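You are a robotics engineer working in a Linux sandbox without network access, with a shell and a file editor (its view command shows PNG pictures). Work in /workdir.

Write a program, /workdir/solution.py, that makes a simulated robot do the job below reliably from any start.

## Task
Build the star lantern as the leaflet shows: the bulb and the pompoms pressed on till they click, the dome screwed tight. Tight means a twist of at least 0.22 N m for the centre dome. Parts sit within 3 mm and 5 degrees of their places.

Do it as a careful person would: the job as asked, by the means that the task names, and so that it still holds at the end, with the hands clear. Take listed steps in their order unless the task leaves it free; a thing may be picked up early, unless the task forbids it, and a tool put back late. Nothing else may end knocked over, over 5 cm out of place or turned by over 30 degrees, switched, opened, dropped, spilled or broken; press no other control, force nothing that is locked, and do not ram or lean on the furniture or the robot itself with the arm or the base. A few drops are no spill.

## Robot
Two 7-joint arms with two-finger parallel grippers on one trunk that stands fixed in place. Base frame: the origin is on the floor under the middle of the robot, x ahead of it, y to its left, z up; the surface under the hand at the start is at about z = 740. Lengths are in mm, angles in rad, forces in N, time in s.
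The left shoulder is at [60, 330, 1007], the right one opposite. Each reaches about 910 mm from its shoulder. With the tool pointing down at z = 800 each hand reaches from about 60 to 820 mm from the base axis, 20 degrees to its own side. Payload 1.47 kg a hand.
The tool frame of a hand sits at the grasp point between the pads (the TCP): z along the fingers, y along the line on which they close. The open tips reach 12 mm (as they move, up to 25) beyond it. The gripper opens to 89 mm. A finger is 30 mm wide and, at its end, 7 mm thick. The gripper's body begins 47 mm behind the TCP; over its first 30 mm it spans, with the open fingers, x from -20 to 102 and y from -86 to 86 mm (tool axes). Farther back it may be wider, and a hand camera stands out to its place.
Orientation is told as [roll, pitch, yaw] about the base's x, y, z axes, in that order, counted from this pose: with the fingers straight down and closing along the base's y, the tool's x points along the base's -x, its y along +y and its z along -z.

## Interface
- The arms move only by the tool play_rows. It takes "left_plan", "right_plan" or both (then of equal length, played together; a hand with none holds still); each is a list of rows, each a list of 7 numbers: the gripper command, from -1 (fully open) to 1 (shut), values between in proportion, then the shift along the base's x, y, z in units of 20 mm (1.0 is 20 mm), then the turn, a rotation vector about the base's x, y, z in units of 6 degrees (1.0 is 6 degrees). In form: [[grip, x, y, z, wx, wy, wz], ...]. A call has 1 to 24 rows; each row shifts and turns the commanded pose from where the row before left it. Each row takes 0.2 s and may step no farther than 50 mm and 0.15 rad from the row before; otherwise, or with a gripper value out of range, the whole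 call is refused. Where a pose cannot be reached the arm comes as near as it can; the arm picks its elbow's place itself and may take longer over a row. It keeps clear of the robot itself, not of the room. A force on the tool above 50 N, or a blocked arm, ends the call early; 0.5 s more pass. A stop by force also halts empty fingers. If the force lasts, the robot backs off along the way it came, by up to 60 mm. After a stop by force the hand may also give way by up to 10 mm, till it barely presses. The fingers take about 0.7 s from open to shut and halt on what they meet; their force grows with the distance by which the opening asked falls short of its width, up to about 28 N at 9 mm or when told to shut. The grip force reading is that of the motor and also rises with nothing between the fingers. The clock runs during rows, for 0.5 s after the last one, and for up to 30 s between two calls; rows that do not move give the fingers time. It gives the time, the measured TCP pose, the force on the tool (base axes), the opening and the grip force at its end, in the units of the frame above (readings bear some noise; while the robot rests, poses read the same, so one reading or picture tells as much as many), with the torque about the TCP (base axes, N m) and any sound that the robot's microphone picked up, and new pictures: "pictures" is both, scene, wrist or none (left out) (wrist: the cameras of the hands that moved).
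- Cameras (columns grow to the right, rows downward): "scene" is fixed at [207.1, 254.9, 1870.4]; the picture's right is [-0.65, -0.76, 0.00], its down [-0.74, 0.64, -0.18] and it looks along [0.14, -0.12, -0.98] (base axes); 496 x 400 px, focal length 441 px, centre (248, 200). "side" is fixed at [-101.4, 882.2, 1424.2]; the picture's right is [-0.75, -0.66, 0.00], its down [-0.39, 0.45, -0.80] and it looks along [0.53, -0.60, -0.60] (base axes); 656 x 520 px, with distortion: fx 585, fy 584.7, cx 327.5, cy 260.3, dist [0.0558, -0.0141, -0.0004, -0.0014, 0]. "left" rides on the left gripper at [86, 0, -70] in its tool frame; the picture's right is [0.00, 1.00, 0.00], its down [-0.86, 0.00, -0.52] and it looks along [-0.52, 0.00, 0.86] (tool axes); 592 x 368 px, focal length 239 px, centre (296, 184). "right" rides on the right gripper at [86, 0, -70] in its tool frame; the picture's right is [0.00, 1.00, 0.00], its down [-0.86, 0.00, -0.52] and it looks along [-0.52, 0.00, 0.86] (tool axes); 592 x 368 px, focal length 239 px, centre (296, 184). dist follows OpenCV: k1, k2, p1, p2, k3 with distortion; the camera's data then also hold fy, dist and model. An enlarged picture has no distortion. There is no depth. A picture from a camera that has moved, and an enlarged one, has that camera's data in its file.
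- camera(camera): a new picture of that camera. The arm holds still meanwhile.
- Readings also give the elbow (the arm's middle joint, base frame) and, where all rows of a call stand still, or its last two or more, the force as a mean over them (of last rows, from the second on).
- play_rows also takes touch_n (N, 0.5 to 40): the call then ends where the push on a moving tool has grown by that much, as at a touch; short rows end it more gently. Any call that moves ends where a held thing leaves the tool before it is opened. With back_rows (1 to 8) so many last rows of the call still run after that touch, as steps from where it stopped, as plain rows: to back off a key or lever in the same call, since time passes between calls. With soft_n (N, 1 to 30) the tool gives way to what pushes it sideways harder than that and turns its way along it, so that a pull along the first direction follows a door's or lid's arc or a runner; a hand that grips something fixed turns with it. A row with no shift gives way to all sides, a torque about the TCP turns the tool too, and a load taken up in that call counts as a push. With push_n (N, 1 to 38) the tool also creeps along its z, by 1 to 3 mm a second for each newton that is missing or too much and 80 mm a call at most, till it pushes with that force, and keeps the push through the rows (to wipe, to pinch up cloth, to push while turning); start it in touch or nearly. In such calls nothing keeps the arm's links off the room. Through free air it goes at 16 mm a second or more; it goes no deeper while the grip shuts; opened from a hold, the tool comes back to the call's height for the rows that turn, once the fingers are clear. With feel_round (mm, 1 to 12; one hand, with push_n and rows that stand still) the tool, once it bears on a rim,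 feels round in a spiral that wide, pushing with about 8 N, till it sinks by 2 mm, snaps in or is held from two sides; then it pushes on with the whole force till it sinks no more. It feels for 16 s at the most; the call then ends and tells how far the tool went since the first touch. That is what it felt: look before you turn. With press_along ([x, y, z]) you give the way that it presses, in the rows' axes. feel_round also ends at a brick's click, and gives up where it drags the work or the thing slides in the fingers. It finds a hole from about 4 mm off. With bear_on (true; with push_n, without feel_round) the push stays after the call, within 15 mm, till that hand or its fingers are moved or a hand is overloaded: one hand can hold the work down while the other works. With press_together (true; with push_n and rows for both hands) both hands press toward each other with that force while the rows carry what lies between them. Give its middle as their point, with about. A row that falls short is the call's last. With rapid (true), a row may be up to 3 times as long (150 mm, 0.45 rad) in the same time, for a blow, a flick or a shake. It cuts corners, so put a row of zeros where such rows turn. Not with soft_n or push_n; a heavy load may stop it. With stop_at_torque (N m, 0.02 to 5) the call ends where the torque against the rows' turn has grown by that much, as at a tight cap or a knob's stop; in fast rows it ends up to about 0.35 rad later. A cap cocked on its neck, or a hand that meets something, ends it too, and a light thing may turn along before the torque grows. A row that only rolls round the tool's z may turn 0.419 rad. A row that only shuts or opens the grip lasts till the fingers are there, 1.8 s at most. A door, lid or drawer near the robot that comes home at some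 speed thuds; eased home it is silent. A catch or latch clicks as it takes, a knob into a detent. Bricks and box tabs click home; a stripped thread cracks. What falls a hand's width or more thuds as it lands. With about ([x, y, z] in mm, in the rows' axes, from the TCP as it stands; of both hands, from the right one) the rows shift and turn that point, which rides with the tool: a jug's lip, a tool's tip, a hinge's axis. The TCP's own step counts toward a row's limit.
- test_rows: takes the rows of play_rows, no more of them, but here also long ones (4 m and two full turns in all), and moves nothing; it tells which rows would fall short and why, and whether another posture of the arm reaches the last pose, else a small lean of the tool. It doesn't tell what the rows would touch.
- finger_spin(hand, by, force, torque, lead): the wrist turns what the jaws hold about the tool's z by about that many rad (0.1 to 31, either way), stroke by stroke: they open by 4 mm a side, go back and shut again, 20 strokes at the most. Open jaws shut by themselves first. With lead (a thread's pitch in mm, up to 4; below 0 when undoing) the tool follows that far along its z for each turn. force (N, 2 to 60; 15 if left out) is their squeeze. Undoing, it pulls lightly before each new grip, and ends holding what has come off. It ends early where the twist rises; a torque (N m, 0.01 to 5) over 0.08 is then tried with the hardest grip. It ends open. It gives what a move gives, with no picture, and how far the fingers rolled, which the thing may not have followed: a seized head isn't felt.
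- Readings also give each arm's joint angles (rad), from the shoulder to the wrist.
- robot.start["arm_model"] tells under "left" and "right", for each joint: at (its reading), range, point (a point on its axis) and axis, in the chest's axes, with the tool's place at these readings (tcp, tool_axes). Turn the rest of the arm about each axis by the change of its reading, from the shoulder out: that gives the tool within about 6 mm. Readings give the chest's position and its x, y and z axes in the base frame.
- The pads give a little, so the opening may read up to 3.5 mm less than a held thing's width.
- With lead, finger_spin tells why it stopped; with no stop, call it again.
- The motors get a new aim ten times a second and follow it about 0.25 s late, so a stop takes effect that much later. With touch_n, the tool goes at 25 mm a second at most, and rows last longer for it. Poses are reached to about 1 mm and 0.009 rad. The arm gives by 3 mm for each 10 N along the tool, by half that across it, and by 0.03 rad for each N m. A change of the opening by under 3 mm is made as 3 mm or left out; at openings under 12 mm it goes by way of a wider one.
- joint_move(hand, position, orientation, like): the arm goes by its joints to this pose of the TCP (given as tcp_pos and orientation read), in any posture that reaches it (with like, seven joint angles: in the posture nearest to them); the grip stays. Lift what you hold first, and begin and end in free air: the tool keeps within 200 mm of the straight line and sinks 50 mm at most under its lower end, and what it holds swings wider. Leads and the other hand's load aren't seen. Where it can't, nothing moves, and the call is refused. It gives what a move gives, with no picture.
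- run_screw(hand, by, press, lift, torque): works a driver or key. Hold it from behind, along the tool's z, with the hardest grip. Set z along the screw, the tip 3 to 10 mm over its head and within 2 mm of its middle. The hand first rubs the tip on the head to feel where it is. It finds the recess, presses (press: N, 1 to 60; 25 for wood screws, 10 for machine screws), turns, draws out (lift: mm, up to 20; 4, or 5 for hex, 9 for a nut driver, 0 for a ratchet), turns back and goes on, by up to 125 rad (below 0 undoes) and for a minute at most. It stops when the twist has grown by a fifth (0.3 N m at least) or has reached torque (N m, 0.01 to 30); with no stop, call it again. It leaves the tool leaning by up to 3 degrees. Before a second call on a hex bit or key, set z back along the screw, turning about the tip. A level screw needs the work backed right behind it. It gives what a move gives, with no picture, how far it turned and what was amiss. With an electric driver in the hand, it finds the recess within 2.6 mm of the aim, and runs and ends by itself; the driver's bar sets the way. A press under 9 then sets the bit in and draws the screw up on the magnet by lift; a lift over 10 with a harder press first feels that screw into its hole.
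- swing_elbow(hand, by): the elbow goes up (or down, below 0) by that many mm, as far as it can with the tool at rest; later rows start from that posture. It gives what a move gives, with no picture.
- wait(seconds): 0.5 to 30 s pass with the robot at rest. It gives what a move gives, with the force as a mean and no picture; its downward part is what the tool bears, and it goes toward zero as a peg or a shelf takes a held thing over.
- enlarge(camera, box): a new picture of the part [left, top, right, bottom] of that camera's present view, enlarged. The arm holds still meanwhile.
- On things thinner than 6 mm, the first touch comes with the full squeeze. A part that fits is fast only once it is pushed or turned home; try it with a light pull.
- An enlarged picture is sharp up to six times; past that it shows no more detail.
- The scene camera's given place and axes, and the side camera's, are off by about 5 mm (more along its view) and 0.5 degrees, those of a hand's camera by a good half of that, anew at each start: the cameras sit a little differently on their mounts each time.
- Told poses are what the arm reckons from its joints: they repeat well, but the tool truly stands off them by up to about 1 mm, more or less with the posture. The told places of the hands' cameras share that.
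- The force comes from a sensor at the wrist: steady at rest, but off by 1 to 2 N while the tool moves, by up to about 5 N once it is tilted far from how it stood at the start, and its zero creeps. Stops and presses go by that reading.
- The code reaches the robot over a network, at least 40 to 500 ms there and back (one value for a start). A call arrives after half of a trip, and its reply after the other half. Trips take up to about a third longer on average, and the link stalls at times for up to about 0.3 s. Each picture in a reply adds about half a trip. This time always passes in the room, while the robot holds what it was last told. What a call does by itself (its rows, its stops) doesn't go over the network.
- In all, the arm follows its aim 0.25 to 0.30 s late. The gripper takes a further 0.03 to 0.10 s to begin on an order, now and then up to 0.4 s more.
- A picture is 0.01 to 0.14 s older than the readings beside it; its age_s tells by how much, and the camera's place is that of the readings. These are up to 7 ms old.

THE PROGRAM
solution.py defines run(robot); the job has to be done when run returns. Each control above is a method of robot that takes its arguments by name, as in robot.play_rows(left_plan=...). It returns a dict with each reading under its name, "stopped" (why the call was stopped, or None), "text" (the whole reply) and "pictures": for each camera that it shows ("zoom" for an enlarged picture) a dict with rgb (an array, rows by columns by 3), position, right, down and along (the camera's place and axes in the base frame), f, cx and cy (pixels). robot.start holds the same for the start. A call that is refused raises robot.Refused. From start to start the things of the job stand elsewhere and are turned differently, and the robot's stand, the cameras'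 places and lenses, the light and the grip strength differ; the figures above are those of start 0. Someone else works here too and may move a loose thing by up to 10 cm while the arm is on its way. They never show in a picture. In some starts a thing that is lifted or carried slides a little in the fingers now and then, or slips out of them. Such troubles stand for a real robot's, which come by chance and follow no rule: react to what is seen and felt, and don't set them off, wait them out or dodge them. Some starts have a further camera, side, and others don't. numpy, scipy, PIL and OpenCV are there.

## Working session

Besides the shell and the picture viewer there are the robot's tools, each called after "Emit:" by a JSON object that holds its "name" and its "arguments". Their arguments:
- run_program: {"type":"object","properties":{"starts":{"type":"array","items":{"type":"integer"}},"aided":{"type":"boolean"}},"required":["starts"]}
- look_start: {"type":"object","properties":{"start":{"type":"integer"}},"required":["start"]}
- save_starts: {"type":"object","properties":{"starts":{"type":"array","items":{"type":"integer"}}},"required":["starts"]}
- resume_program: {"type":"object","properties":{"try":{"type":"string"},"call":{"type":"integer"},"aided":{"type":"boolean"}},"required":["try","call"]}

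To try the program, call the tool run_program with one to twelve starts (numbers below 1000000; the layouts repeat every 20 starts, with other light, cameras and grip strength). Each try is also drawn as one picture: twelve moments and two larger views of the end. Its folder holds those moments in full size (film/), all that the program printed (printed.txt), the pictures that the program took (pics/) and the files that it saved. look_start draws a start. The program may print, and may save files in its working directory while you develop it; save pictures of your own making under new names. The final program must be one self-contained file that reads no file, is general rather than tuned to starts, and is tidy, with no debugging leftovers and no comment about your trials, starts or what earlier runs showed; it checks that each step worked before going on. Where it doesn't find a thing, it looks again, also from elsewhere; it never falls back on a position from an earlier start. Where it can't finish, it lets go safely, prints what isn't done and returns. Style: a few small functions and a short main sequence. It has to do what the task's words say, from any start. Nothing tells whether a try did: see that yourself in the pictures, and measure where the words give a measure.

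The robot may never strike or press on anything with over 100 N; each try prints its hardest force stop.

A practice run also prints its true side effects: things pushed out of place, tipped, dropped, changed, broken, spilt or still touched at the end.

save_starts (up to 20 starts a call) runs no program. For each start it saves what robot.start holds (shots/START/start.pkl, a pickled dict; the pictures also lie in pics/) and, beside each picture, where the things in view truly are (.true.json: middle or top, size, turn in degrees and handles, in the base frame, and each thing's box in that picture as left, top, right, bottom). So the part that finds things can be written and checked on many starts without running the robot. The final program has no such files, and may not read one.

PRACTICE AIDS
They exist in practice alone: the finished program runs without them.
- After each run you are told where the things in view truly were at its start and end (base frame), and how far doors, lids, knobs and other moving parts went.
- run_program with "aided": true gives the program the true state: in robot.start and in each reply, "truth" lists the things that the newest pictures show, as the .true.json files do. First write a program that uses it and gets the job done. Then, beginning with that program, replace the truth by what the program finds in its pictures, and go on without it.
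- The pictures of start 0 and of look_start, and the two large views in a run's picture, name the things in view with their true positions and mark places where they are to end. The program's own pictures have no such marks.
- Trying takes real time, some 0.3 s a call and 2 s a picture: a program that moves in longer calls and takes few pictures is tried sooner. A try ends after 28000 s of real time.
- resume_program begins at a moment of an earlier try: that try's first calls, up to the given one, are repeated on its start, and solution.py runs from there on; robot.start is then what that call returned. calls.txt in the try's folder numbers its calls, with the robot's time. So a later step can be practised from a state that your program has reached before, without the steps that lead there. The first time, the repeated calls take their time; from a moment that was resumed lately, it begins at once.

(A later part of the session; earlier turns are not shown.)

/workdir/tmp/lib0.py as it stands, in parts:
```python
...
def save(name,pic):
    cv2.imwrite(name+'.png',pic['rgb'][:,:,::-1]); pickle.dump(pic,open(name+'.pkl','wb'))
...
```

View /workdir/tmp/m035.png

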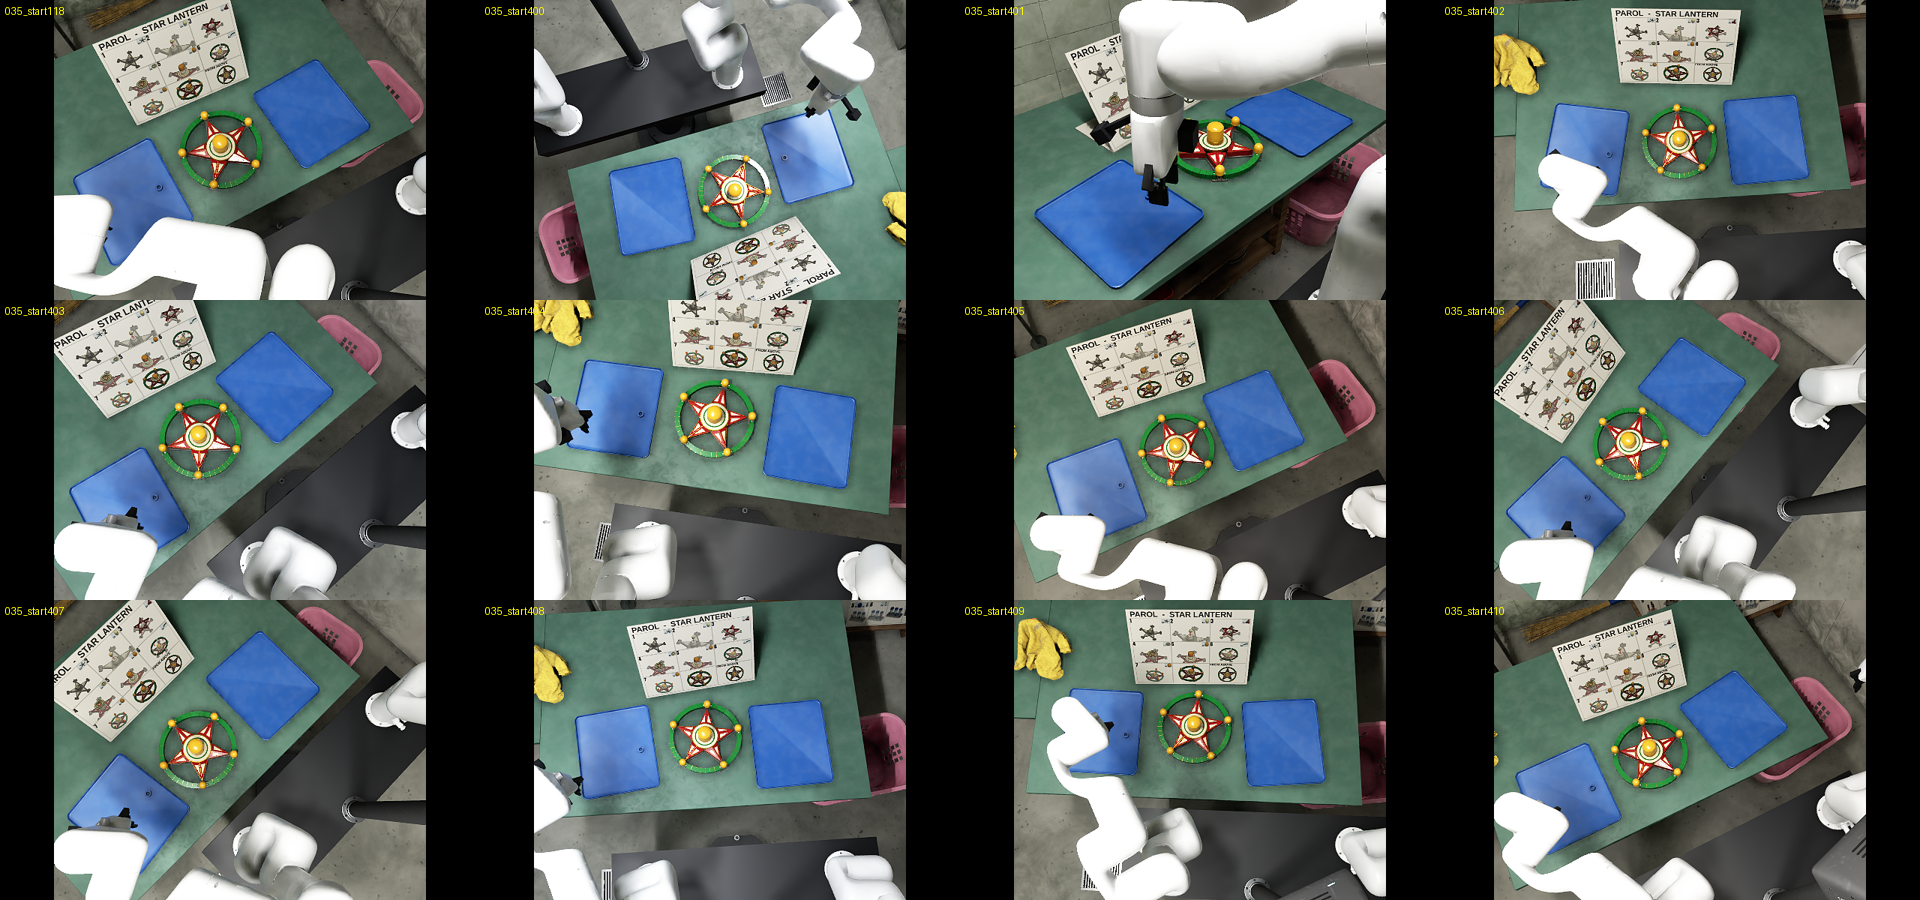

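View /workdir/tmp/m035b.png

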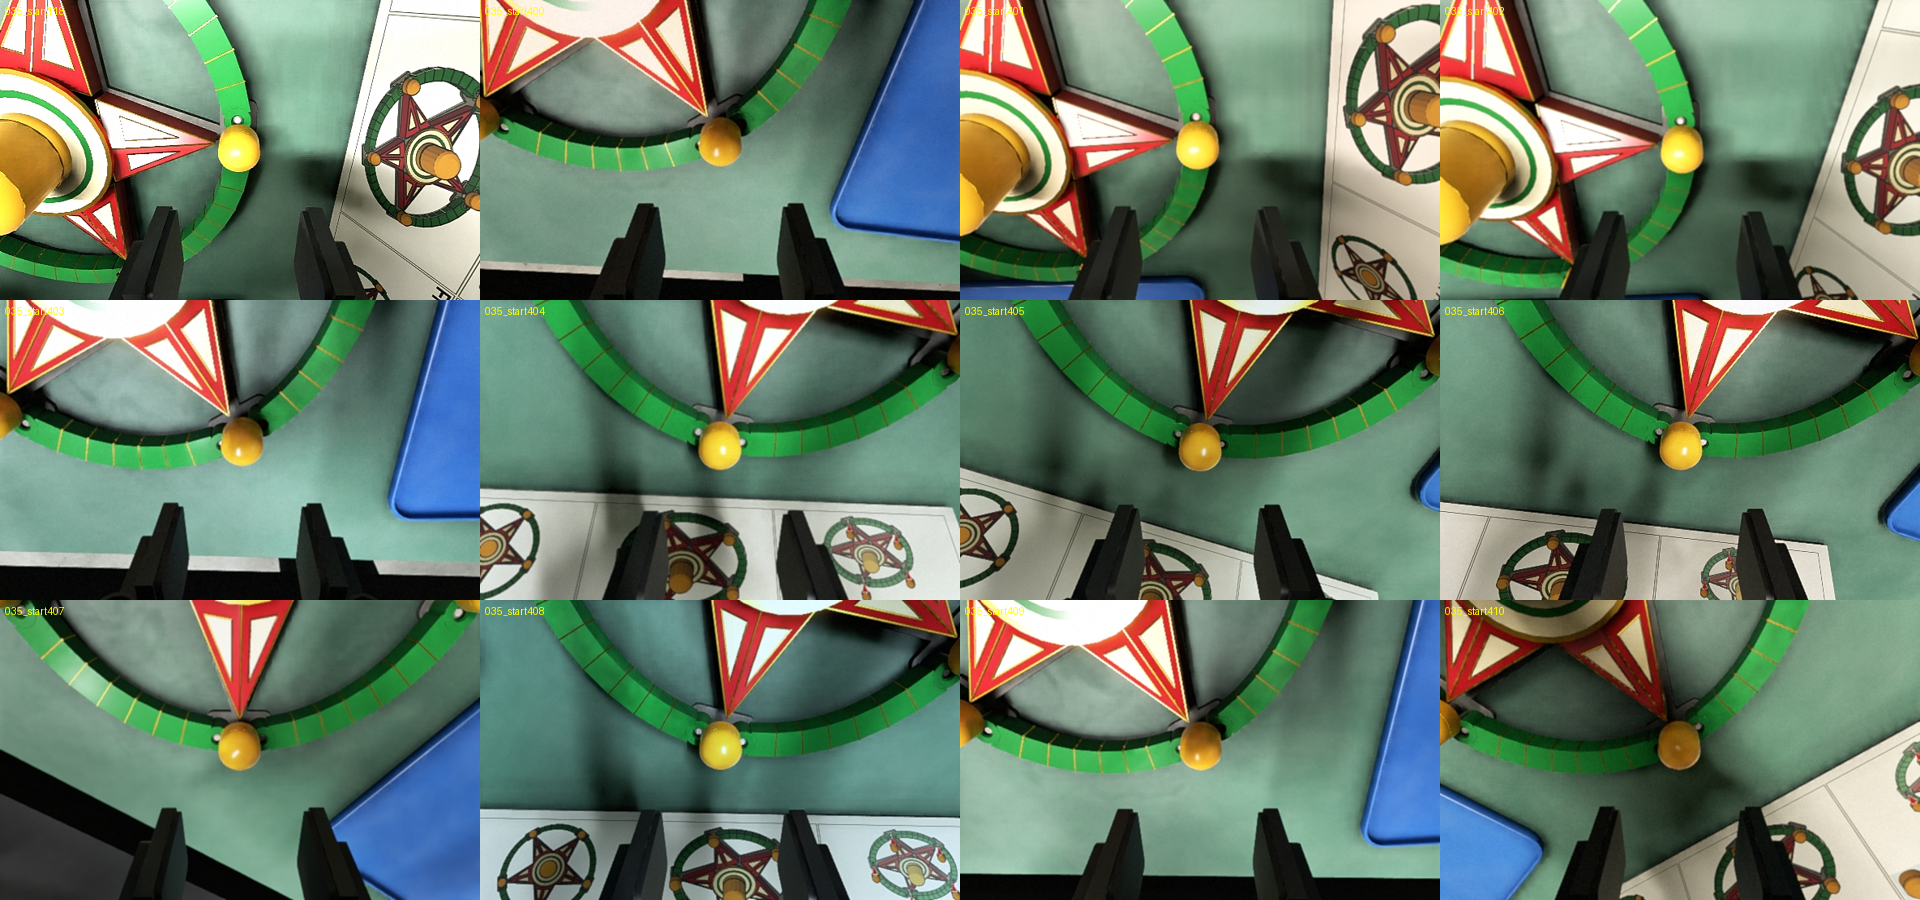

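Emit:
{"name": "run_program", "arguments": {"starts": [411,412,413,414,415,416,417,418,419,420,421,422], "aided": false}}

```text
start 411: the program ran to its end; ended at 829 s after 370 calls; force stops 0; side effects: none; picture: runs/036_start411/film.png
truly, at the start (base frame, mm): lantern frame middle [451.0, 232.0, 768.0], turned -85.0 degrees; star point middle [322.0, 654.0, 757.0], turned -15.0 degrees; ring arc middle [310.0, -43.0, 752.0], turned -6.0 degrees; star point middle [311.0, 568.0, 757.0], turned -11.0 degrees; ring arc middle [365.0, -49.0, 752.0], turned -6.0 degrees; star point middle [301.0, 482.0, 757.0], turned -7.0 degrees; ring arc middle [421.0, -55.0, 752.0], turned -6.0 degrees; star point middle [421.0, 646.0, 757.0], turned -3.0 degrees; ring arc middle [477.0, -60.0, 752.0], turned -6.0 degrees; star point middle [411.0, 559.0, 757.0], turned 1.0 degrees; ring arc middle [532.0, -66.0, 752.0], turned -6.0 degrees; halo disc middle [516.0, 600.0, 751.0], turned -97.0 degrees; pompom middle [294.0, -170.0, 756.0], turned -96.0 degrees; pompom middle [351.0, -176.0, 756.0], turned -96.0 degrees; pompom middle [409.0, -182.0, 756.0], turned -96.0 degrees; pompom middle [467.0, -188.0, 756.0], turned -96.0 degrees
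truly, at the end (base frame, mm): lantern frame middle [463.0, 230.0, 768.0], turned -87.0 degrees; star point middle [531.0, 233.0, 758.0], turned 3.0 degrees; ring arc middle [424.0, 117.0, 753.0], turned -106.0 degrees; star point middle [482.0, 159.0, 758.0], turned -69.0 degrees; ring arc middle [553.0, 165.0, 753.0], turned -33.0 degrees; star point middle [396.0, 182.0, 758.0], turned -141.0 degrees; ring arc middle [338.0, 224.0, 753.0], turned -177.0 degrees; star point middle [475.0, 302.0, 758.0], turned 75.0 degrees; ring arc middle [546.0, 302.0, 753.0], turned 39.0 degrees; star point middle [392.0, 271.0, 758.0], turned 147.0 degrees; ring arc middle [414.0, 339.0, 753.0], turned 111.0 degrees; halo disc middle [455.0, 229.0, 778.0], turned -95.0 degrees; pompom middle [357.0, 151.0, 773.0], turned -27.0 degrees; pompom middle [580.0, 235.0, 773.0], turned 102.0 degrees; pompom middle [351.0, 298.0, 773.0], turned -129.0 degrees; pompom middle [499.0, 112.0, 773.0], turned -135.0 degrees
The lantern is built.

start 412: the program ran to its end; ended at 819 s after 372 calls; force stops 0; side effects: none; picture: runs/036_start412/film.png
truly, at the start (base frame, mm): lantern frame middle [462.0, 275.0, 768.0], turned -96.0 degrees; star point middle [377.0, 718.0, 757.0], turned -17.0 degrees; ring arc middle [351.0, 7.0, 752.0], turned -1.0 degrees; star point middle [364.0, 632.0, 757.0], turned -13.0 degrees; ring arc middle [407.0, 5.0, 752.0], turned -1.0 degrees; star point middle [351.0, 546.0, 757.0], turned -9.0 degrees; ring arc middle [463.0, 4.0, 752.0], turned -1.0 degrees; star point middle [477.0, 705.0, 757.0], turned -5.0 degrees; ring arc middle [519.0, 3.0, 752.0], turned -1.0 degrees; star point middle [463.0, 620.0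, 757.0], turned -1.0 degrees; ring arc middle [575.0, 2.0, 752.0], turned -1.0 degrees; halo disc middle [570.0, 656.0, 751.0], turned -99.0 degrees; pompom middle [346.0, -121.0, 756.0], turned -91.0 degrees; pompom middle [404.0, -123.0, 756.0], turned -91.0 degrees; pompom middle [462.0, -124.0, 756.0], turned -91.0 degrees; pompom middle [520.0, -125.0, 756.0], turned -91.0 degrees
truly, at the end (base frame, mm): lantern frame middle [466.0, 277.0, 768.0], turned -99.0 degrees; star point middle [534.0, 266.0, 758.0], turned -9.0 degrees; ring arc middle [405.0, 174.0, 753.0], turned -117.0 degrees; star point middle [471.0, 203.0, 758.0], turned -81.0 degrees; ring arc middle [344.0, 297.0, 753.0], turned 171.0 degrees; star point middle [391.0, 244.0, 758.0], turned -153.0 degrees; ring arc middle [541.0, 195.0, 753.0], turned -45.0 degrees; star point middle [494.0, 345.0, 758.0], turned 63.0 degrees; ring arc middle [563.0, 330.0, 753.0], turned 27.0 degrees; star point middle [406.0, 331.0, 758.0], turned 135.0 degrees; ring arc middle [441.0, 393.0, 753.0], turned 99.0 degrees; halo disc middle [459.0, 278.0, 778.0], turned -109.0 degrees; pompom middle [347.0, 222.0, 773.0], turned -125.0 degrees; pompom middle [478.0, 154.0, 773.0], turned -83.0 degrees; pompom middle [582.0, 258.0, 773.0], turned -41.0 degrees; pompom middle [371.0, 367.0, 773.0], turned -77.0 degrees
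the star point is not where it was
The lantern is built.

start 413: the program ran to its end; ended at 734 s after 363 calls; force stops 0; side effects: none; picture: runs/036_start413/film.png
truly, at the start (base frame, mm): lantern frame middle [565.0, 164.0, 768.0], turned -88.0 degrees; star point middle [443.0, 578.0, 757.0], turned -5.0 degrees; ring arc middle [447.0, -93.0, 752.0], turned -2.0 degrees; star point middle [448.0, 491.0, 757.0], turned -1.0 degrees; ring arc middle [503.0, -95.0, 752.0], turned -2.0 degrees; star point middle [453.0, 404.0, 757.0], turned 3.0 degrees; ring arc middle [559.0, -97.0, 752.0], turned -2.0 degrees; star point middle [543.0, 587.0, 757.0], turned 7.0 degrees; ring arc middle [615.0, -99.0, 752.0], turned -2.0 degrees; star point middle [548.0, 500.0, 757.0], turned 11.0 degrees; ring arc middle [671.0, -101.0, 752.0], turned -2.0 degrees; halo disc middle [644.0, 558.0, 751.0], turned -87.0 degrees; pompom middle [440.0, -221.0, 756.0], turned -92.0 degrees; pompom middle [498.0, -223.0, 756.0], turned -92.0 degrees; pompom middle [556.0, -225.0, 756.0], turned -92.0 degrees; pompom middle [614.0, -227.0, 756.0], turned -92.0 degrees
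truly, at the end (base frame, mm): lantern frame middle [569.0, 164.0, 768.0], turned -87.0 degrees; star point middle [637.0, 167.0, 758.0], turned 2.0 degrees; ring arc middle [659.0, 99.0, 753.0], turned -33.0 degrees; star point middle [588.0, 93.0, 758.0], turned -69.0 degrees; ring arc middle [520.0, 273.0, 753.0], turned 111.0 degrees; star point middle [503.0, 117.0, 758.0], turned -141.0 degrees; ring arc middle [653.0, 237.0, 753.0], turned 38.0 degrees; star point middle [581.0, 237.0, 758.0], turned 74.0 degrees; ring arc middle [445.0, 158.0, 753.0], turned -177.0 degrees; star point middle [499.0, 205.0, 758.0], turned 147.0 degrees; ring arc middle [530.0, 51.0, 753.0], turned -105.0 degrees; halo disc middle [562.0, 163.0, 778.0], turned -85.0 degrees; pompom middle [595.0, 284.0, 773.0], turned -77.0 degrees; pompom middle [686.0, 169.0, 773.0], turned -29.0 degrees; pompom middle [457.0, 233.0, 773.0], turned -96.0 degrees; pompom middle [464.0, 86.0, 773.0], turned -114.0 degrees
The lantern is built.

start 414: the program ran to its end; ended at 803 s after 356 calls; force stops 0; side effects: none; picture: runs/036_start414/film.png
truly, at the start (base frame, mm): lantern frame middle [447.0, 161.0, 768.0], turned -96.0 degrees; star point middle [339.0, 591.0, 757.0], turned -14.0 degrees; ring arc middle [290.0, -103.0, 752.0], turned 0.0 degrees; star point middle [331.0, 505.0, 757.0], turned -10.0 degrees; ring arc middle [346.0, -103.0, 752.0], turned 0.0 degrees; star point middle [322.0, 418.0, 757.0], turned -6.0 degrees; ring arc middle [402.0, -104.0, 752.0], turned 0.0 degrees; star point middle [439.0, 585.0, 757.0], turned -2.0 degrees; ring arc middle [458.0, -104.0, 752.0], turned 0.0 degrees; star point middle [431.0, 498.0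, 757.0], turned 2.0 degrees; ring arc middle [514.0, -104.0, 752.0], turned 0.0 degrees; halo disc middle [535.0, 541.0, 751.0], turned -96.0 degrees; pompom middle [287.0, -231.0, 756.0], turned -90.0 degrees; pompom middle [345.0, -231.0, 756.0], turned -90.0 degrees; pompom middle [403.0, -232.0, 756.0], turned -90.0 degrees; pompom middle [461.0, -232.0, 756.0], turned -90.0 degrees
truly, at the end (base frame, mm): lantern frame middle [454.0, 160.0, 768.0], turned -98.0 degrees; star point middle [522.0, 151.0, 758.0], turned -8.0 degrees; ring arc middle [331.0, 177.0, 753.0], turned 172.0 degrees; star point middle [460.0, 87.0, 758.0], turned -80.0 degrees; ring arc middle [396.0, 56.0, 753.0], turned -116.0 degrees; star point middle [381.0, 126.0, 758.0], turned -152.0 degrees; ring arc middle [531.0, 80.0, 753.0], turned -44.0 degrees; star point middle [480.0, 229.0, 758.0], turned 64.0 degrees; ring arc middle [550.0, 216.0, 753.0], turned 28.0 degrees; star point middle [393.0, 214.0, 758.0], turned 136.0 degrees; ring arc middle [427.0, 276.0, 753.0], turned 100.0 degrees; halo disc middle [447.0, 161.0, 778.0], turned -104.0 degrees; pompom middle [357.0, 248.0, 773.0], turned -134.0 degrees; pompom middle [337.0, 102.0, 773.0], turned -46.0 degrees; pompom middle [571.0, 144.0, 773.0], turned 112.0 degrees; pompom middle [502.0, 273.0, 773.0], turned -57.0 degrees
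The lantern is built.

start 415: the program ran to its end; ended at 810 s after 366 calls; force stops 0; side effects: none; picture: runs/036_start415/film.png
truly, at the start (base frame, mm): lantern frame middle [570.0, 139.0, 768.0], turned -87.0 degrees; star point middle [503.0, 562.0, 757.0], turned -17.0 degrees; ring arc middle [450.0, -137.0, 752.0], turned -7.0 degrees; star point middle [490.0, 476.0, 757.0], turned -13.0 degrees; ring arc middle [506.0, -144.0, 752.0], turned -7.0 degrees; star point middle [476.0, 391.0, 757.0], turned -9.0 degrees; ring arc middle [561.0, -150.0, 752.0], turned -7.0 degrees; star point middle [603.0, 550.0, 757.0], turned -5.0 degrees; ring arc middle [617.0, -157.0, 752.0], turned -7.0 degrees; star point middle [589.0, 464.0, 757.0], turned -1.0 degrees; ring arc middle [673.0, -164.0, 752.0], turned -7.0 degrees; halo disc middle [695.0, 500.0, 751.0], turned -99.0 degrees; pompom middle [432.0, -264.0, 756.0], turned -97.0 degrees; pompom middle [490.0, -271.0, 756.0], turned -97.0 degrees; pompom middle [547.0, -278.0, 756.0], turned -97.0 degrees; pompom middle [605.0, -284.0, 756.0], turned -97.0 degrees
truly, at the end (base frame, mm): lantern frame middle [572.0, 137.0, 768.0], turned -87.0 degrees; star point middle [640.0, 142.0, 758.0], turned 4.0 degrees; ring arc middle [663.0, 74.0, 753.0], turned -32.0 degrees; star point middle [592.0, 67.0, 758.0], turned -68.0 degrees; ring arc middle [522.0, 245.0, 753.0], turned 111.0 degrees; star point middle [507.0, 89.0, 758.0], turned -141.0 degrees; ring arc middle [655.0, 211.0, 753.0], turned 39.0 degrees; star point middle [584.0, 210.0, 758.0], turned 75.0 degrees; ring arc middle [448.0, 130.0, 753.0], turned -177.0 degrees; star point middle [501.0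, 177.0, 758.0], turned 147.0 degrees; ring arc middle [536.0, 24.0, 753.0], turned -105.0 degrees; halo disc middle [564.0, 137.0, 778.0], turned -96.0 degrees; pompom middle [596.0, 258.0, 773.0], turned -52.0 degrees; pompom middle [690.0, 144.0, 773.0], turned -49.0 degrees; pompom middle [459.0, 204.0, 773.0], turned -55.0 degrees; pompom middle [468.0, 57.0, 773.0], turned -118.0 degrees
The lantern is built.

start 416: the program ran to its end; ended at 776 s after 349 calls; force stops 0; side effects: none; picture: runs/036_start416/film.png
truly, at the start (base frame, mm): lantern frame middle [514.0, 179.0, 768.0], turned -84.0 degrees; star point middle [435.0, 602.0, 757.0], turned -5.0 degrees; ring arc middle [413.0, -101.0, 752.0], turned -1.0 degrees; star point middle [440.0, 515.0, 757.0], turned -1.0 degrees; ring arc middle [469.0, -102.0, 752.0], turned -1.0 degrees; star point middle [445.0, 429.0, 757.0], turned 3.0 degrees; ring arc middle [525.0, -102.0, 752.0], turned -1.0 degrees; star point middle [535.0, 611.0, 757.0], turned 7.0 degrees; ring arc middle [581.0, -103.0, 752.0], turned -1.0 degrees; star point middle [540.0, 525.0, 757.0], turned 11.0 degrees; ring arc middle [637.0, -103.0, 752.0], turned -1.0 degrees; halo disc middle [636.0, 583.0, 751.0], turned -87.0 degrees; pompom middle [409.0, -229.0, 756.0], turned -91.0 degrees; pompom middle [467.0, -230.0, 756.0], turned -91.0 degrees; pompom middle [525.0, -230.0, 756.0], turned -91.0 degrees; pompom middle [583.0, -231.0, 756.0], turned -91.0 degrees
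truly, at the end (base frame, mm): lantern frame middle [522.0, 180.0, 768.0], turned -85.0 degrees; star point middle [590.0, 186.0, 758.0], turned 5.0 degrees; ring arc middle [399.0, 169.0, 753.0], turned -175.0 degrees; star point middle [544.0, 109.0, 758.0], turned -67.0 degrees; ring arc middle [615.0, 119.0, 753.0], turned -31.0 degrees; star point middle [458.0, 130.0, 758.0], turned -139.0 degrees; ring arc middle [469.0, 286.0, 753.0], turned 113.0 degrees; star point middle [532.0, 253.0, 758.0], turned 77.0 degrees; ring arc middle [603.0, 256.0, 753.0], turned 41.0 degrees; star point middle [450.0, 218.0, 758.0], turned 149.0 degrees; ring arc middle [488.0, 65.0, 753.0], turned -103.0 degrees; halo disc middle [515.0, 179.0, 778.0], turned -82.0 degrees; pompom middle [639.0, 190.0, 773.0], turned -26.0 degrees; pompom middle [543.0, 301.0, 773.0], turned -74.0 degrees; pompom middle [408.0, 243.0, 773.0], turned -62.0 degrees; pompom middle [420.0, 97.0, 773.0], turned -94.0 degrees
The lantern is built.

start 417: the program ran to its end; ended at 786 s after 359 calls; force stops 0; side effects: none; picture: runs/036_start417/film.png
truly, at the start (base frame, mm): lantern frame middle [511.0, 209.0, 768.0], turned -90.0 degrees; star point middle [436.0, 621.0, 757.0], turned -16.0 degrees; ring arc middle [414.0, -100.0, 752.0], turned -2.0 degrees; star point middle [425.0, 535.0, 757.0], turned -12.0 degrees; ring arc middle [470.0, -102.0, 752.0], turned -2.0 degrees; star point middle [413.0, 449.0, 757.0], turned -8.0 degrees; ring arc middle [526.0, -105.0, 752.0], turned -2.0 degrees; star point middle [536.0, 611.0, 757.0], turned -4.0 degrees; ring arc middle [582.0, -107.0, 752.0], turned -2.0 degrees; star point middle [524.0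, 525.0, 757.0], turned 0.0 degrees; ring arc middle [638.0, -109.0, 752.0], turned -2.0 degrees; halo disc middle [630.0, 564.0, 751.0], turned -98.0 degrees; pompom middle [406.0, -228.0, 756.0], turned -92.0 degrees; pompom middle [464.0, -230.0, 756.0], turned -92.0 degrees; pompom middle [522.0, -233.0, 756.0], turned -92.0 degrees; pompom middle [580.0, -235.0, 756.0], turned -92.0 degrees
truly, at the end (base frame, mm): lantern frame middle [517.0, 204.0, 768.0], turned -93.0 degrees; star point middle [585.0, 200.0, 758.0], turned -3.0 degrees; ring arc middle [393.0, 210.0, 753.0], turned 177.0 degrees; star point middle [529.0, 131.0, 758.0], turned -75.0 degrees; ring arc middle [600.0, 130.0, 753.0], turned -39.0 degrees; star point middle [446.0, 163.0, 758.0], turned -147.0 degrees; ring arc middle [608.0, 268.0, 753.0], turned 33.0 degrees; star point middle [537.0, 274.0, 758.0], turned 69.0 degrees; ring arc middle [479.0, 317.0, 753.0], turned 105.0 degrees; star point middle [451.0, 252.0, 758.0], turned 141.0 degrees; ring arc middle [468.0, 95.0, 753.0], turned -111.0 degrees; halo disc middle [510.0, 205.0, 778.0], turned -101.0 degrees; pompom middle [412.0, 283.0, 773.0], turned -131.0 degrees; pompom middle [554.0, 321.0, 773.0], turned -69.0 degrees; pompom middle [634.0, 198.0, 773.0], turned -50.0 degrees; pompom middle [405.0, 136.0, 773.0], turned 17.0 degrees
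The lantern is built.

start 418: the program ran to its end; ended at 769 s after 359 calls; force stops 0; side effects: none; picture: runs/036_start418/film.png
truly, at the start (base frame, mm): lantern frame middle [473.0, 151.0, 768.0], turned -86.0 degrees; star point middle [356.0, 545.0, 757.0], turned -5.0 degrees; ring arc middle [344.0, -155.0, 752.0], turned 4.0 degrees; star point middle [361.0, 458.0, 757.0], turned -1.0 degrees; ring arc middle [400.0, -150.0, 752.0], turned 4.0 degrees; star point middle [366.0, 372.0, 757.0], turned 3.0 degrees; ring arc middle [456.0, -146.0, 752.0], turned 4.0 degrees; star point middle [455.0, 554.0, 757.0], turned 7.0 degrees; ring arc middle [512.0, -142.0, 752.0], turned 4.0 degrees; star point middle [460.0, 467.0, 757.0], turned 11.0 degrees; ring arc middle [568.0, -138.0, 752.0], turned 4.0 degrees; halo disc middle [557.0, 526.0, 751.0], turned -87.0 degrees; pompom middle [351.0, -283.0, 756.0], turned -86.0 degrees; pompom middle [409.0, -278.0, 756.0], turned -86.0 degrees; pompom middle [467.0, -274.0, 756.0], turned -86.0 degrees; pompom middle [525.0, -269.0, 756.0], turned -86.0 degrees
truly, at the end (base frame, mm): lantern frame middle [489.0, 152.0, 768.0], turned -87.0 degrees; star point middle [557.0, 156.0, 758.0], turned 3.0 degrees; ring arc middle [365.0, 144.0, 753.0], turned -177.0 degrees; star point middle [509.0, 81.0, 758.0], turned -69.0 degrees; ring arc middle [580.0, 88.0, 753.0], turned -33.0 degrees; star point middle [423.0, 103.0, 758.0], turned -141.0 degrees; ring arc middle [452.0, 38.0, 753.0], turned -105.0 degrees; star point middle [500.0, 224.0, 758.0], turned 76.0 degrees; ring arc middle [572.0, 226.0, 753.0], turned 39.0 degrees; star point middle [418.0, 192.0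, 758.0], turned 147.0 degrees; ring arc middle [439.0, 260.0, 753.0], turned 111.0 degrees; halo disc middle [481.0, 151.0, 778.0], turned -82.0 degrees; pompom middle [606.0, 159.0, 773.0], turned 81.0 degrees; pompom middle [513.0, 272.0, 773.0], turned -70.0 degrees; pompom middle [376.0, 219.0, 773.0], turned -89.0 degrees; pompom middle [385.0, 72.0, 773.0], turned -107.0 degrees
The lantern is built.

start 419: the program ran to its end; ended at 776 s after 382 calls; force stops 0; side effects: none; picture: runs/036_start419/film.png
truly, at the start (base frame, mm): lantern frame middle [563.0, 185.0, 768.0], turned -96.0 degrees; star point middle [453.0, 603.0, 757.0], turned -13.0 degrees; ring arc middle [398.0, -103.0, 752.0], turned 3.0 degrees; star point middle [445.0, 516.0, 757.0], turned -9.0 degrees; ring arc middle [454.0, -100.0, 752.0], turned 3.0 degrees; star point middle [438.0, 430.0, 757.0], turned -5.0 degrees; ring arc middle [510.0, -97.0, 752.0], turned 3.0 degrees; star point middle [553.0, 598.0, 757.0], turned -1.0 degrees; ring arc middle [566.0, -94.0, 752.0], turned 3.0 degrees; star point middle [545.0, 511.0, 757.0], turned 3.0 degrees; ring arc middle [621.0, -90.0, 752.0], turned 3.0 degrees; halo disc middle [649.0, 555.0, 751.0], turned -95.0 degrees; pompom middle [402.0, -231.0, 756.0], turned -87.0 degrees; pompom middle [460.0, -228.0, 756.0], turned -87.0 degrees; pompom middle [518.0, -225.0, 756.0], turned -87.0 degrees; pompom middle [576.0, -221.0, 756.0], turned -87.0 degrees
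truly, at the end (base frame, mm): lantern frame middle [570.0, 182.0, 768.0], turned -96.0 degrees; star point middle [637.0, 175.0, 758.0], turned -6.0 degrees; ring arc middle [446.0, 195.0, 753.0], turned 174.0 degrees; star point middle [578.0, 108.0, 758.0], turned -78.0 degrees; ring arc middle [649.0, 105.0, 753.0], turned -42.0 degrees; star point middle [497.0, 145.0, 758.0], turned -150.0 degrees; ring arc middle [663.0, 241.0, 753.0], turned 30.0 degrees; star point middle [593.0, 251.0, 758.0], turned 66.0 degrees; ring arc middle [538.0, 297.0, 753.0], turned 102.0 degrees; star point middle [506.0, 233.0, 758.0], turned 138.0 degrees; ring arc middle [515.0, 76.0, 753.0], turned -114.0 degrees; halo disc middle [562.0, 183.0, 778.0], turned -101.0 degrees; pompom middle [469.0, 266.0, 773.0], turned -128.0 degrees; pompom middle [613.0, 297.0, 773.0], turned -51.0 degrees; pompom middle [686.0, 170.0, 773.0], turned 72.0 degrees; pompom middle [454.0, 120.0, 773.0], turned -57.0 degrees
the star point is not where it was
The lantern is built.

start 420: the program ran to its end; ended at 784 s after 368 calls; force stops 0; side effects: none; picture: runs/036_start420/film.png
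truly, at the start (base frame, mm): lantern frame middle [500.0, 225.0, 768.0], turned -89.0 degrees; star point middle [359.0, 618.0, 757.0], turned -9.0 degrees; ring arc middle [362.0, -42.0, 752.0], turned -5.0 degrees; star point middle [357.0, 531.0, 757.0], turned -5.0 degrees; ring arc middle [418.0, -46.0, 752.0], turned -5.0 degrees; star point middle [356.0, 444.0, 757.0], turned -1.0 degrees; ring arc middle [474.0, -50.0, 752.0], turned -5.0 degrees; star point middle [459.0, 620.0, 757.0], turned 3.0 degrees; ring arc middle [529.0, -55.0, 752.0], turned -5.0 degrees; star point middle [457.0, 533.0, 757.0], turned 7.0 degrees; ring arc middle [585.0, -59.0, 752.0], turned -5.0 degrees; halo disc middle [558.0, 584.0, 751.0], turned -91.0 degrees; pompom middle [349.0, -169.0, 756.0], turned -95.0 degrees; pompom middle [407.0, -174.0, 756.0], turned -95.0 degrees; pompom middle [465.0, -178.0, 756.0], turned -95.0 degrees; pompom middle [522.0, -183.0, 756.0], turned -95.0 degrees
truly, at the end (base frame, mm): lantern frame middle [504.0, 226.0, 768.0], turned -89.0 degrees; star point middle [572.0, 226.0, 758.0], turned 1.0 degrees; ring arc middle [462.0, 114.0, 753.0], turned -107.0 degrees; star point middle [520.0, 155.0, 758.0], turned -71.0 degrees; ring arc middle [380.0, 225.0, 753.0], turned -179.0 degrees; star point middle [436.0, 181.0, 758.0], turned -143.0 degrees; ring arc middle [592.0, 158.0, 753.0], turned -35.0 degrees; star point middle [519.0, 298.0, 758.0], turned 73.0 degrees; ring arc middle [590.0, 296.0, 753.0], turned 37.0 degrees; star point middle [435.0, 270.0, 758.0], turned 145.0 degrees; ring arc middle [459.0, 337.0, 753.0], turned 109.0 degrees; halo disc middle [497.0, 226.0, 778.0], turned -91.0 degrees; pompom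 middle [396.0, 151.0, 773.0], turned -58.0 degrees; pompom middle [622.0, 227.0, 773.0], turned -109.0 degrees; pompom middle [395.0, 298.0, 773.0], turned -161.0 degrees; pompom middle [534.0, 345.0, 773.0], turned -37.0 degrees
the pompom is not properly in the fingers
The lantern is built.

start 421: the program ran to its end; ended at 858 s after 413 calls; force stops 0; side effects: none; picture: runs/036_start421/film.png
truly, at the start (base frame, mm): lantern frame middle [611.0, 157.0, 768.0], turned -90.0 degrees; star point middle [449.0, 575.0, 757.0], turned 0.0 degrees; ring arc middle [449.0, -98.0, 752.0], turned 1.0 degrees; star point middle [461.0, 489.0, 757.0], turned 4.0 degrees; ring arc middle [505.0, -97.0, 752.0], turned 1.0 degrees; star point middle [472.0, 403.0, 757.0], turned 8.0 degrees; ring arc middle [561.0, -97.0, 752.0], turned 1.0 degrees; star point middle [548.0, 591.0, 757.0], turned 12.0 degrees; ring arc middle [617.0, -96.0, 752.0], turned 1.0 degrees; star point middle [559.0, 505.0, 757.0], turned 16.0 degrees; ring arc middle [673.0, -96.0, 752.0], turned 1.0 degrees; halo disc middle [651.0, 571.0, 751.0], turned -82.0 degrees; pompom middle [447.0, -226.0, 756.0], turned -89.0 degrees; pompom middle [505.0, -225.0, 756.0], turned -89.0 degrees; pompom middle [563.0, -225.0, 756.0], turned -89.0 degrees; pompom middle [621.0, -224.0, 756.0], turned -89.0 degrees
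truly, at the end (base frame, mm): lantern frame middle [613.0, 155.0, 768.0], turned -91.0 degrees; star point middle [680.0, 154.0, 758.0], turned -1.0 degrees; ring arc middle [698.0, 85.0, 753.0], turned -37.0 degrees; star point middle [626.0, 84.0, 758.0], turned -73.0 degrees; ring arc middle [701.0, 222.0, 753.0], turned 35.0 degrees; star point middle [543.0, 113.0, 758.0], turned -145.0 degrees; ring arc middle [571.0, 267.0, 753.0], turned 107.0 degrees; star point middle [630.0, 227.0, 758.0], turned 71.0 degrees; ring arc middle [488.0, 158.0, 753.0], turned 179.0 degrees; star point middle [545.0, 202.0, 758.0], turned 143.0 degrees; ring arc middle [566.0, 45.0, 753.0], turned -109.0 degrees; halo disc middle [605.0, 155.0, 778.0], turned -84.0 degrees; pompom middle [646.0, 273.0, 773.0], turned -48.0 degrees; pompom middle [506.0, 231.0, 773.0], turned -126.0 degrees; pompom middle [730.0, 152.0, 773.0], turned -30.0 degrees; pompom middle [502.0, 84.0, 773.0], turned -55.0 degrees
the ring arc is not where it was
The lantern is built.

start 422: the program ran to its end; ended at 880 s after 368 calls; force stops 0; side effects: none; picture: runs/036_start422/film.png
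truly, at the start (base frame, mm): lantern frame middle [513.0, 234.0, 768.0], turned -89.0 degrees; star point middle [427.0, 674.0, 757.0], turned -19.0 degrees; ring arc middle [388.0, -44.0, 752.0], turned 1.0 degrees; star point middle [411.0, 589.0, 757.0], turned -15.0 degrees; ring arc middle [444.0, -43.0, 752.0], turned 1.0 degrees; star point middle [395.0, 503.0, 757.0], turned -11.0 degrees; ring arc middle [500.0, -42.0, 752.0], turned 1.0 degrees; star point middle [526.0, 659.0, 757.0], turned -7.0 degrees; ring arc middle [556.0, -40.0, 752.0], turned 1.0 degrees; star point middle [510.0, 574.0, 757.0], turned -3.0 degrees; ring arc middle [612.0, -39.0, 752.0], turned 1.0 degrees; halo disc middle [617.0, 607.0, 751.0], turned -101.0 degrees; pompom middle [388.0, -172.0, 756.0], turned -89.0 degrees; pompom middle [446.0, -171.0, 756.0], turned -89.0 degrees; pompom middle [504.0, -170.0, 756.0], turned -89.0 degrees; pompom middle [562.0, -168.0, 756.0], turned -89.0 degrees
truly, at the end (base frame, mm): lantern frame middle [523.0, 227.0, 768.0], turned -89.0 degrees; star point middle [592.0, 227.0, 758.0], turned 1.0 degrees; ring arc middle [481.0, 115.0, 753.0], turned -107.0 degrees; star point middle [540.0, 155.0, 758.0], turned -71.0 degrees; ring arc middle [399.0, 225.0, 753.0], turned -179.0 degrees; star point middle [455.0, 181.0, 758.0], turned -143.0 degrees; ring arc middle [611.0, 159.0, 753.0], turned -35.0 degrees; star point middle [538.0, 299.0, 758.0], turned 73.0 degrees; ring arc middle [609.0, 296.0, 753.0], turned 37.0 degrees; star point middle [455.0, 270.0, 758.0], turned 145.0 degrees; ring arc middle [478.0, 337.0, 753.0], turned 109.0 degrees; halo disc middle [516.0, 227.0, 778.0], turned -96.0 degrees; pompom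 middle [641.0, 228.0, 773.0], turned -29.0 degrees; pompom middle [414.0, 299.0, 773.0], turned -124.0 degrees; pompom middle [553.0, 346.0, 773.0], turned -31.0 degrees; pompom middle [416.0, 152.0, 773.0], turned -22.0 degrees
the halo disc is not where it was
The lantern is built.
```

```bash
cd /workdir && md5sum solution.py runs/036_start420/solution.py && python3 - <<'E'
from PIL import Image, ImageDraw
import glob
runs=sorted(glob.glob('runs/036_start*'))
W,H=480,300
M=Image.new('RGB',(W*4,H*3))
for i,r in enumerate(runs):
    f=sorted(glob.glob(r+'/film/*'))[-1]
    im=Image.open(f).convert('RGB').resize((W,H))
    ImageDraw.Draw(im).text((5,5),r[5:],fill=(255,255,0))
    M.paste(im,((i%4)*W,(i//4)*H))
M.save('tmp/m036.png')
fs=sorted(glob.glob('runs/036_start420/pics/*_zoom.png'))[-30:]
W,H=320,200
M=Image.new('RGB',(W*6,H*5))
for i,f in enumerate(fs):
    im=Image.open(f).convert('RGB').resize((W,H))
    ImageDraw.Draw(im).text((5,5),f.split('/')[-1][:3],fill=(255,255,0))
    M.paste(im,((i%6)*W,(i//6)*H))
M.save('tmp/m420.png')
E
for r in runs/035_start* runs/036_start*; do echo "$r: $(tr '\n' '|' < $r/printed.txt)"; done
```

```text
5d5d3067eb7224edde3054b38442ef3a  solution.py
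5d5d3067eb7224edde3054b38442ef3a  runs/036_start420/solution.py
runs/035_start118: the star point is not properly in the fingers|the star point is not properly in the fingers|the star point is not properly in the fingers|The lantern is built.|
runs/035_start400: The lantern is built.|
runs/035_start401: The lantern is built.|
runs/035_start402: The lantern is built.|
runs/035_start403: the star point is not where it was|The lantern is built.|
runs/035_start404: The lantern is built.|
runs/035_start405: the star point is not where it was|The lantern is built.|
runs/035_start406: The lantern is built.|
runs/035_start407: the ring arc is not where it was|The lantern is built.|
runs/035_start408: The lantern is built.|
runs/035_start409: The lantern is built.|
runs/035_start410: The lantern is built.|
runs/036_start411: The lantern is built.|
runs/036_start412: the star point is not where it was|The lantern is built.|
runs/036_start413: The lantern is built.|
runs/036_start414: The lantern is built.|
runs/036_start415: The lantern is built.|
runs/036_start416: The lantern is built.|
runs/036_start417: The lantern is built.|
runs/036_start418: The lantern is built.|
runs/036_start419: the star point is not where it was|The lantern is built.|
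runs/036_start420: the pompom is not properly in the fingers|The lantern is built.|
runs/036_start421: the ring arc is not where it was|The lantern is built.|
runs/036_start422: the halo disc is not where it was|The lantern is built.|
```

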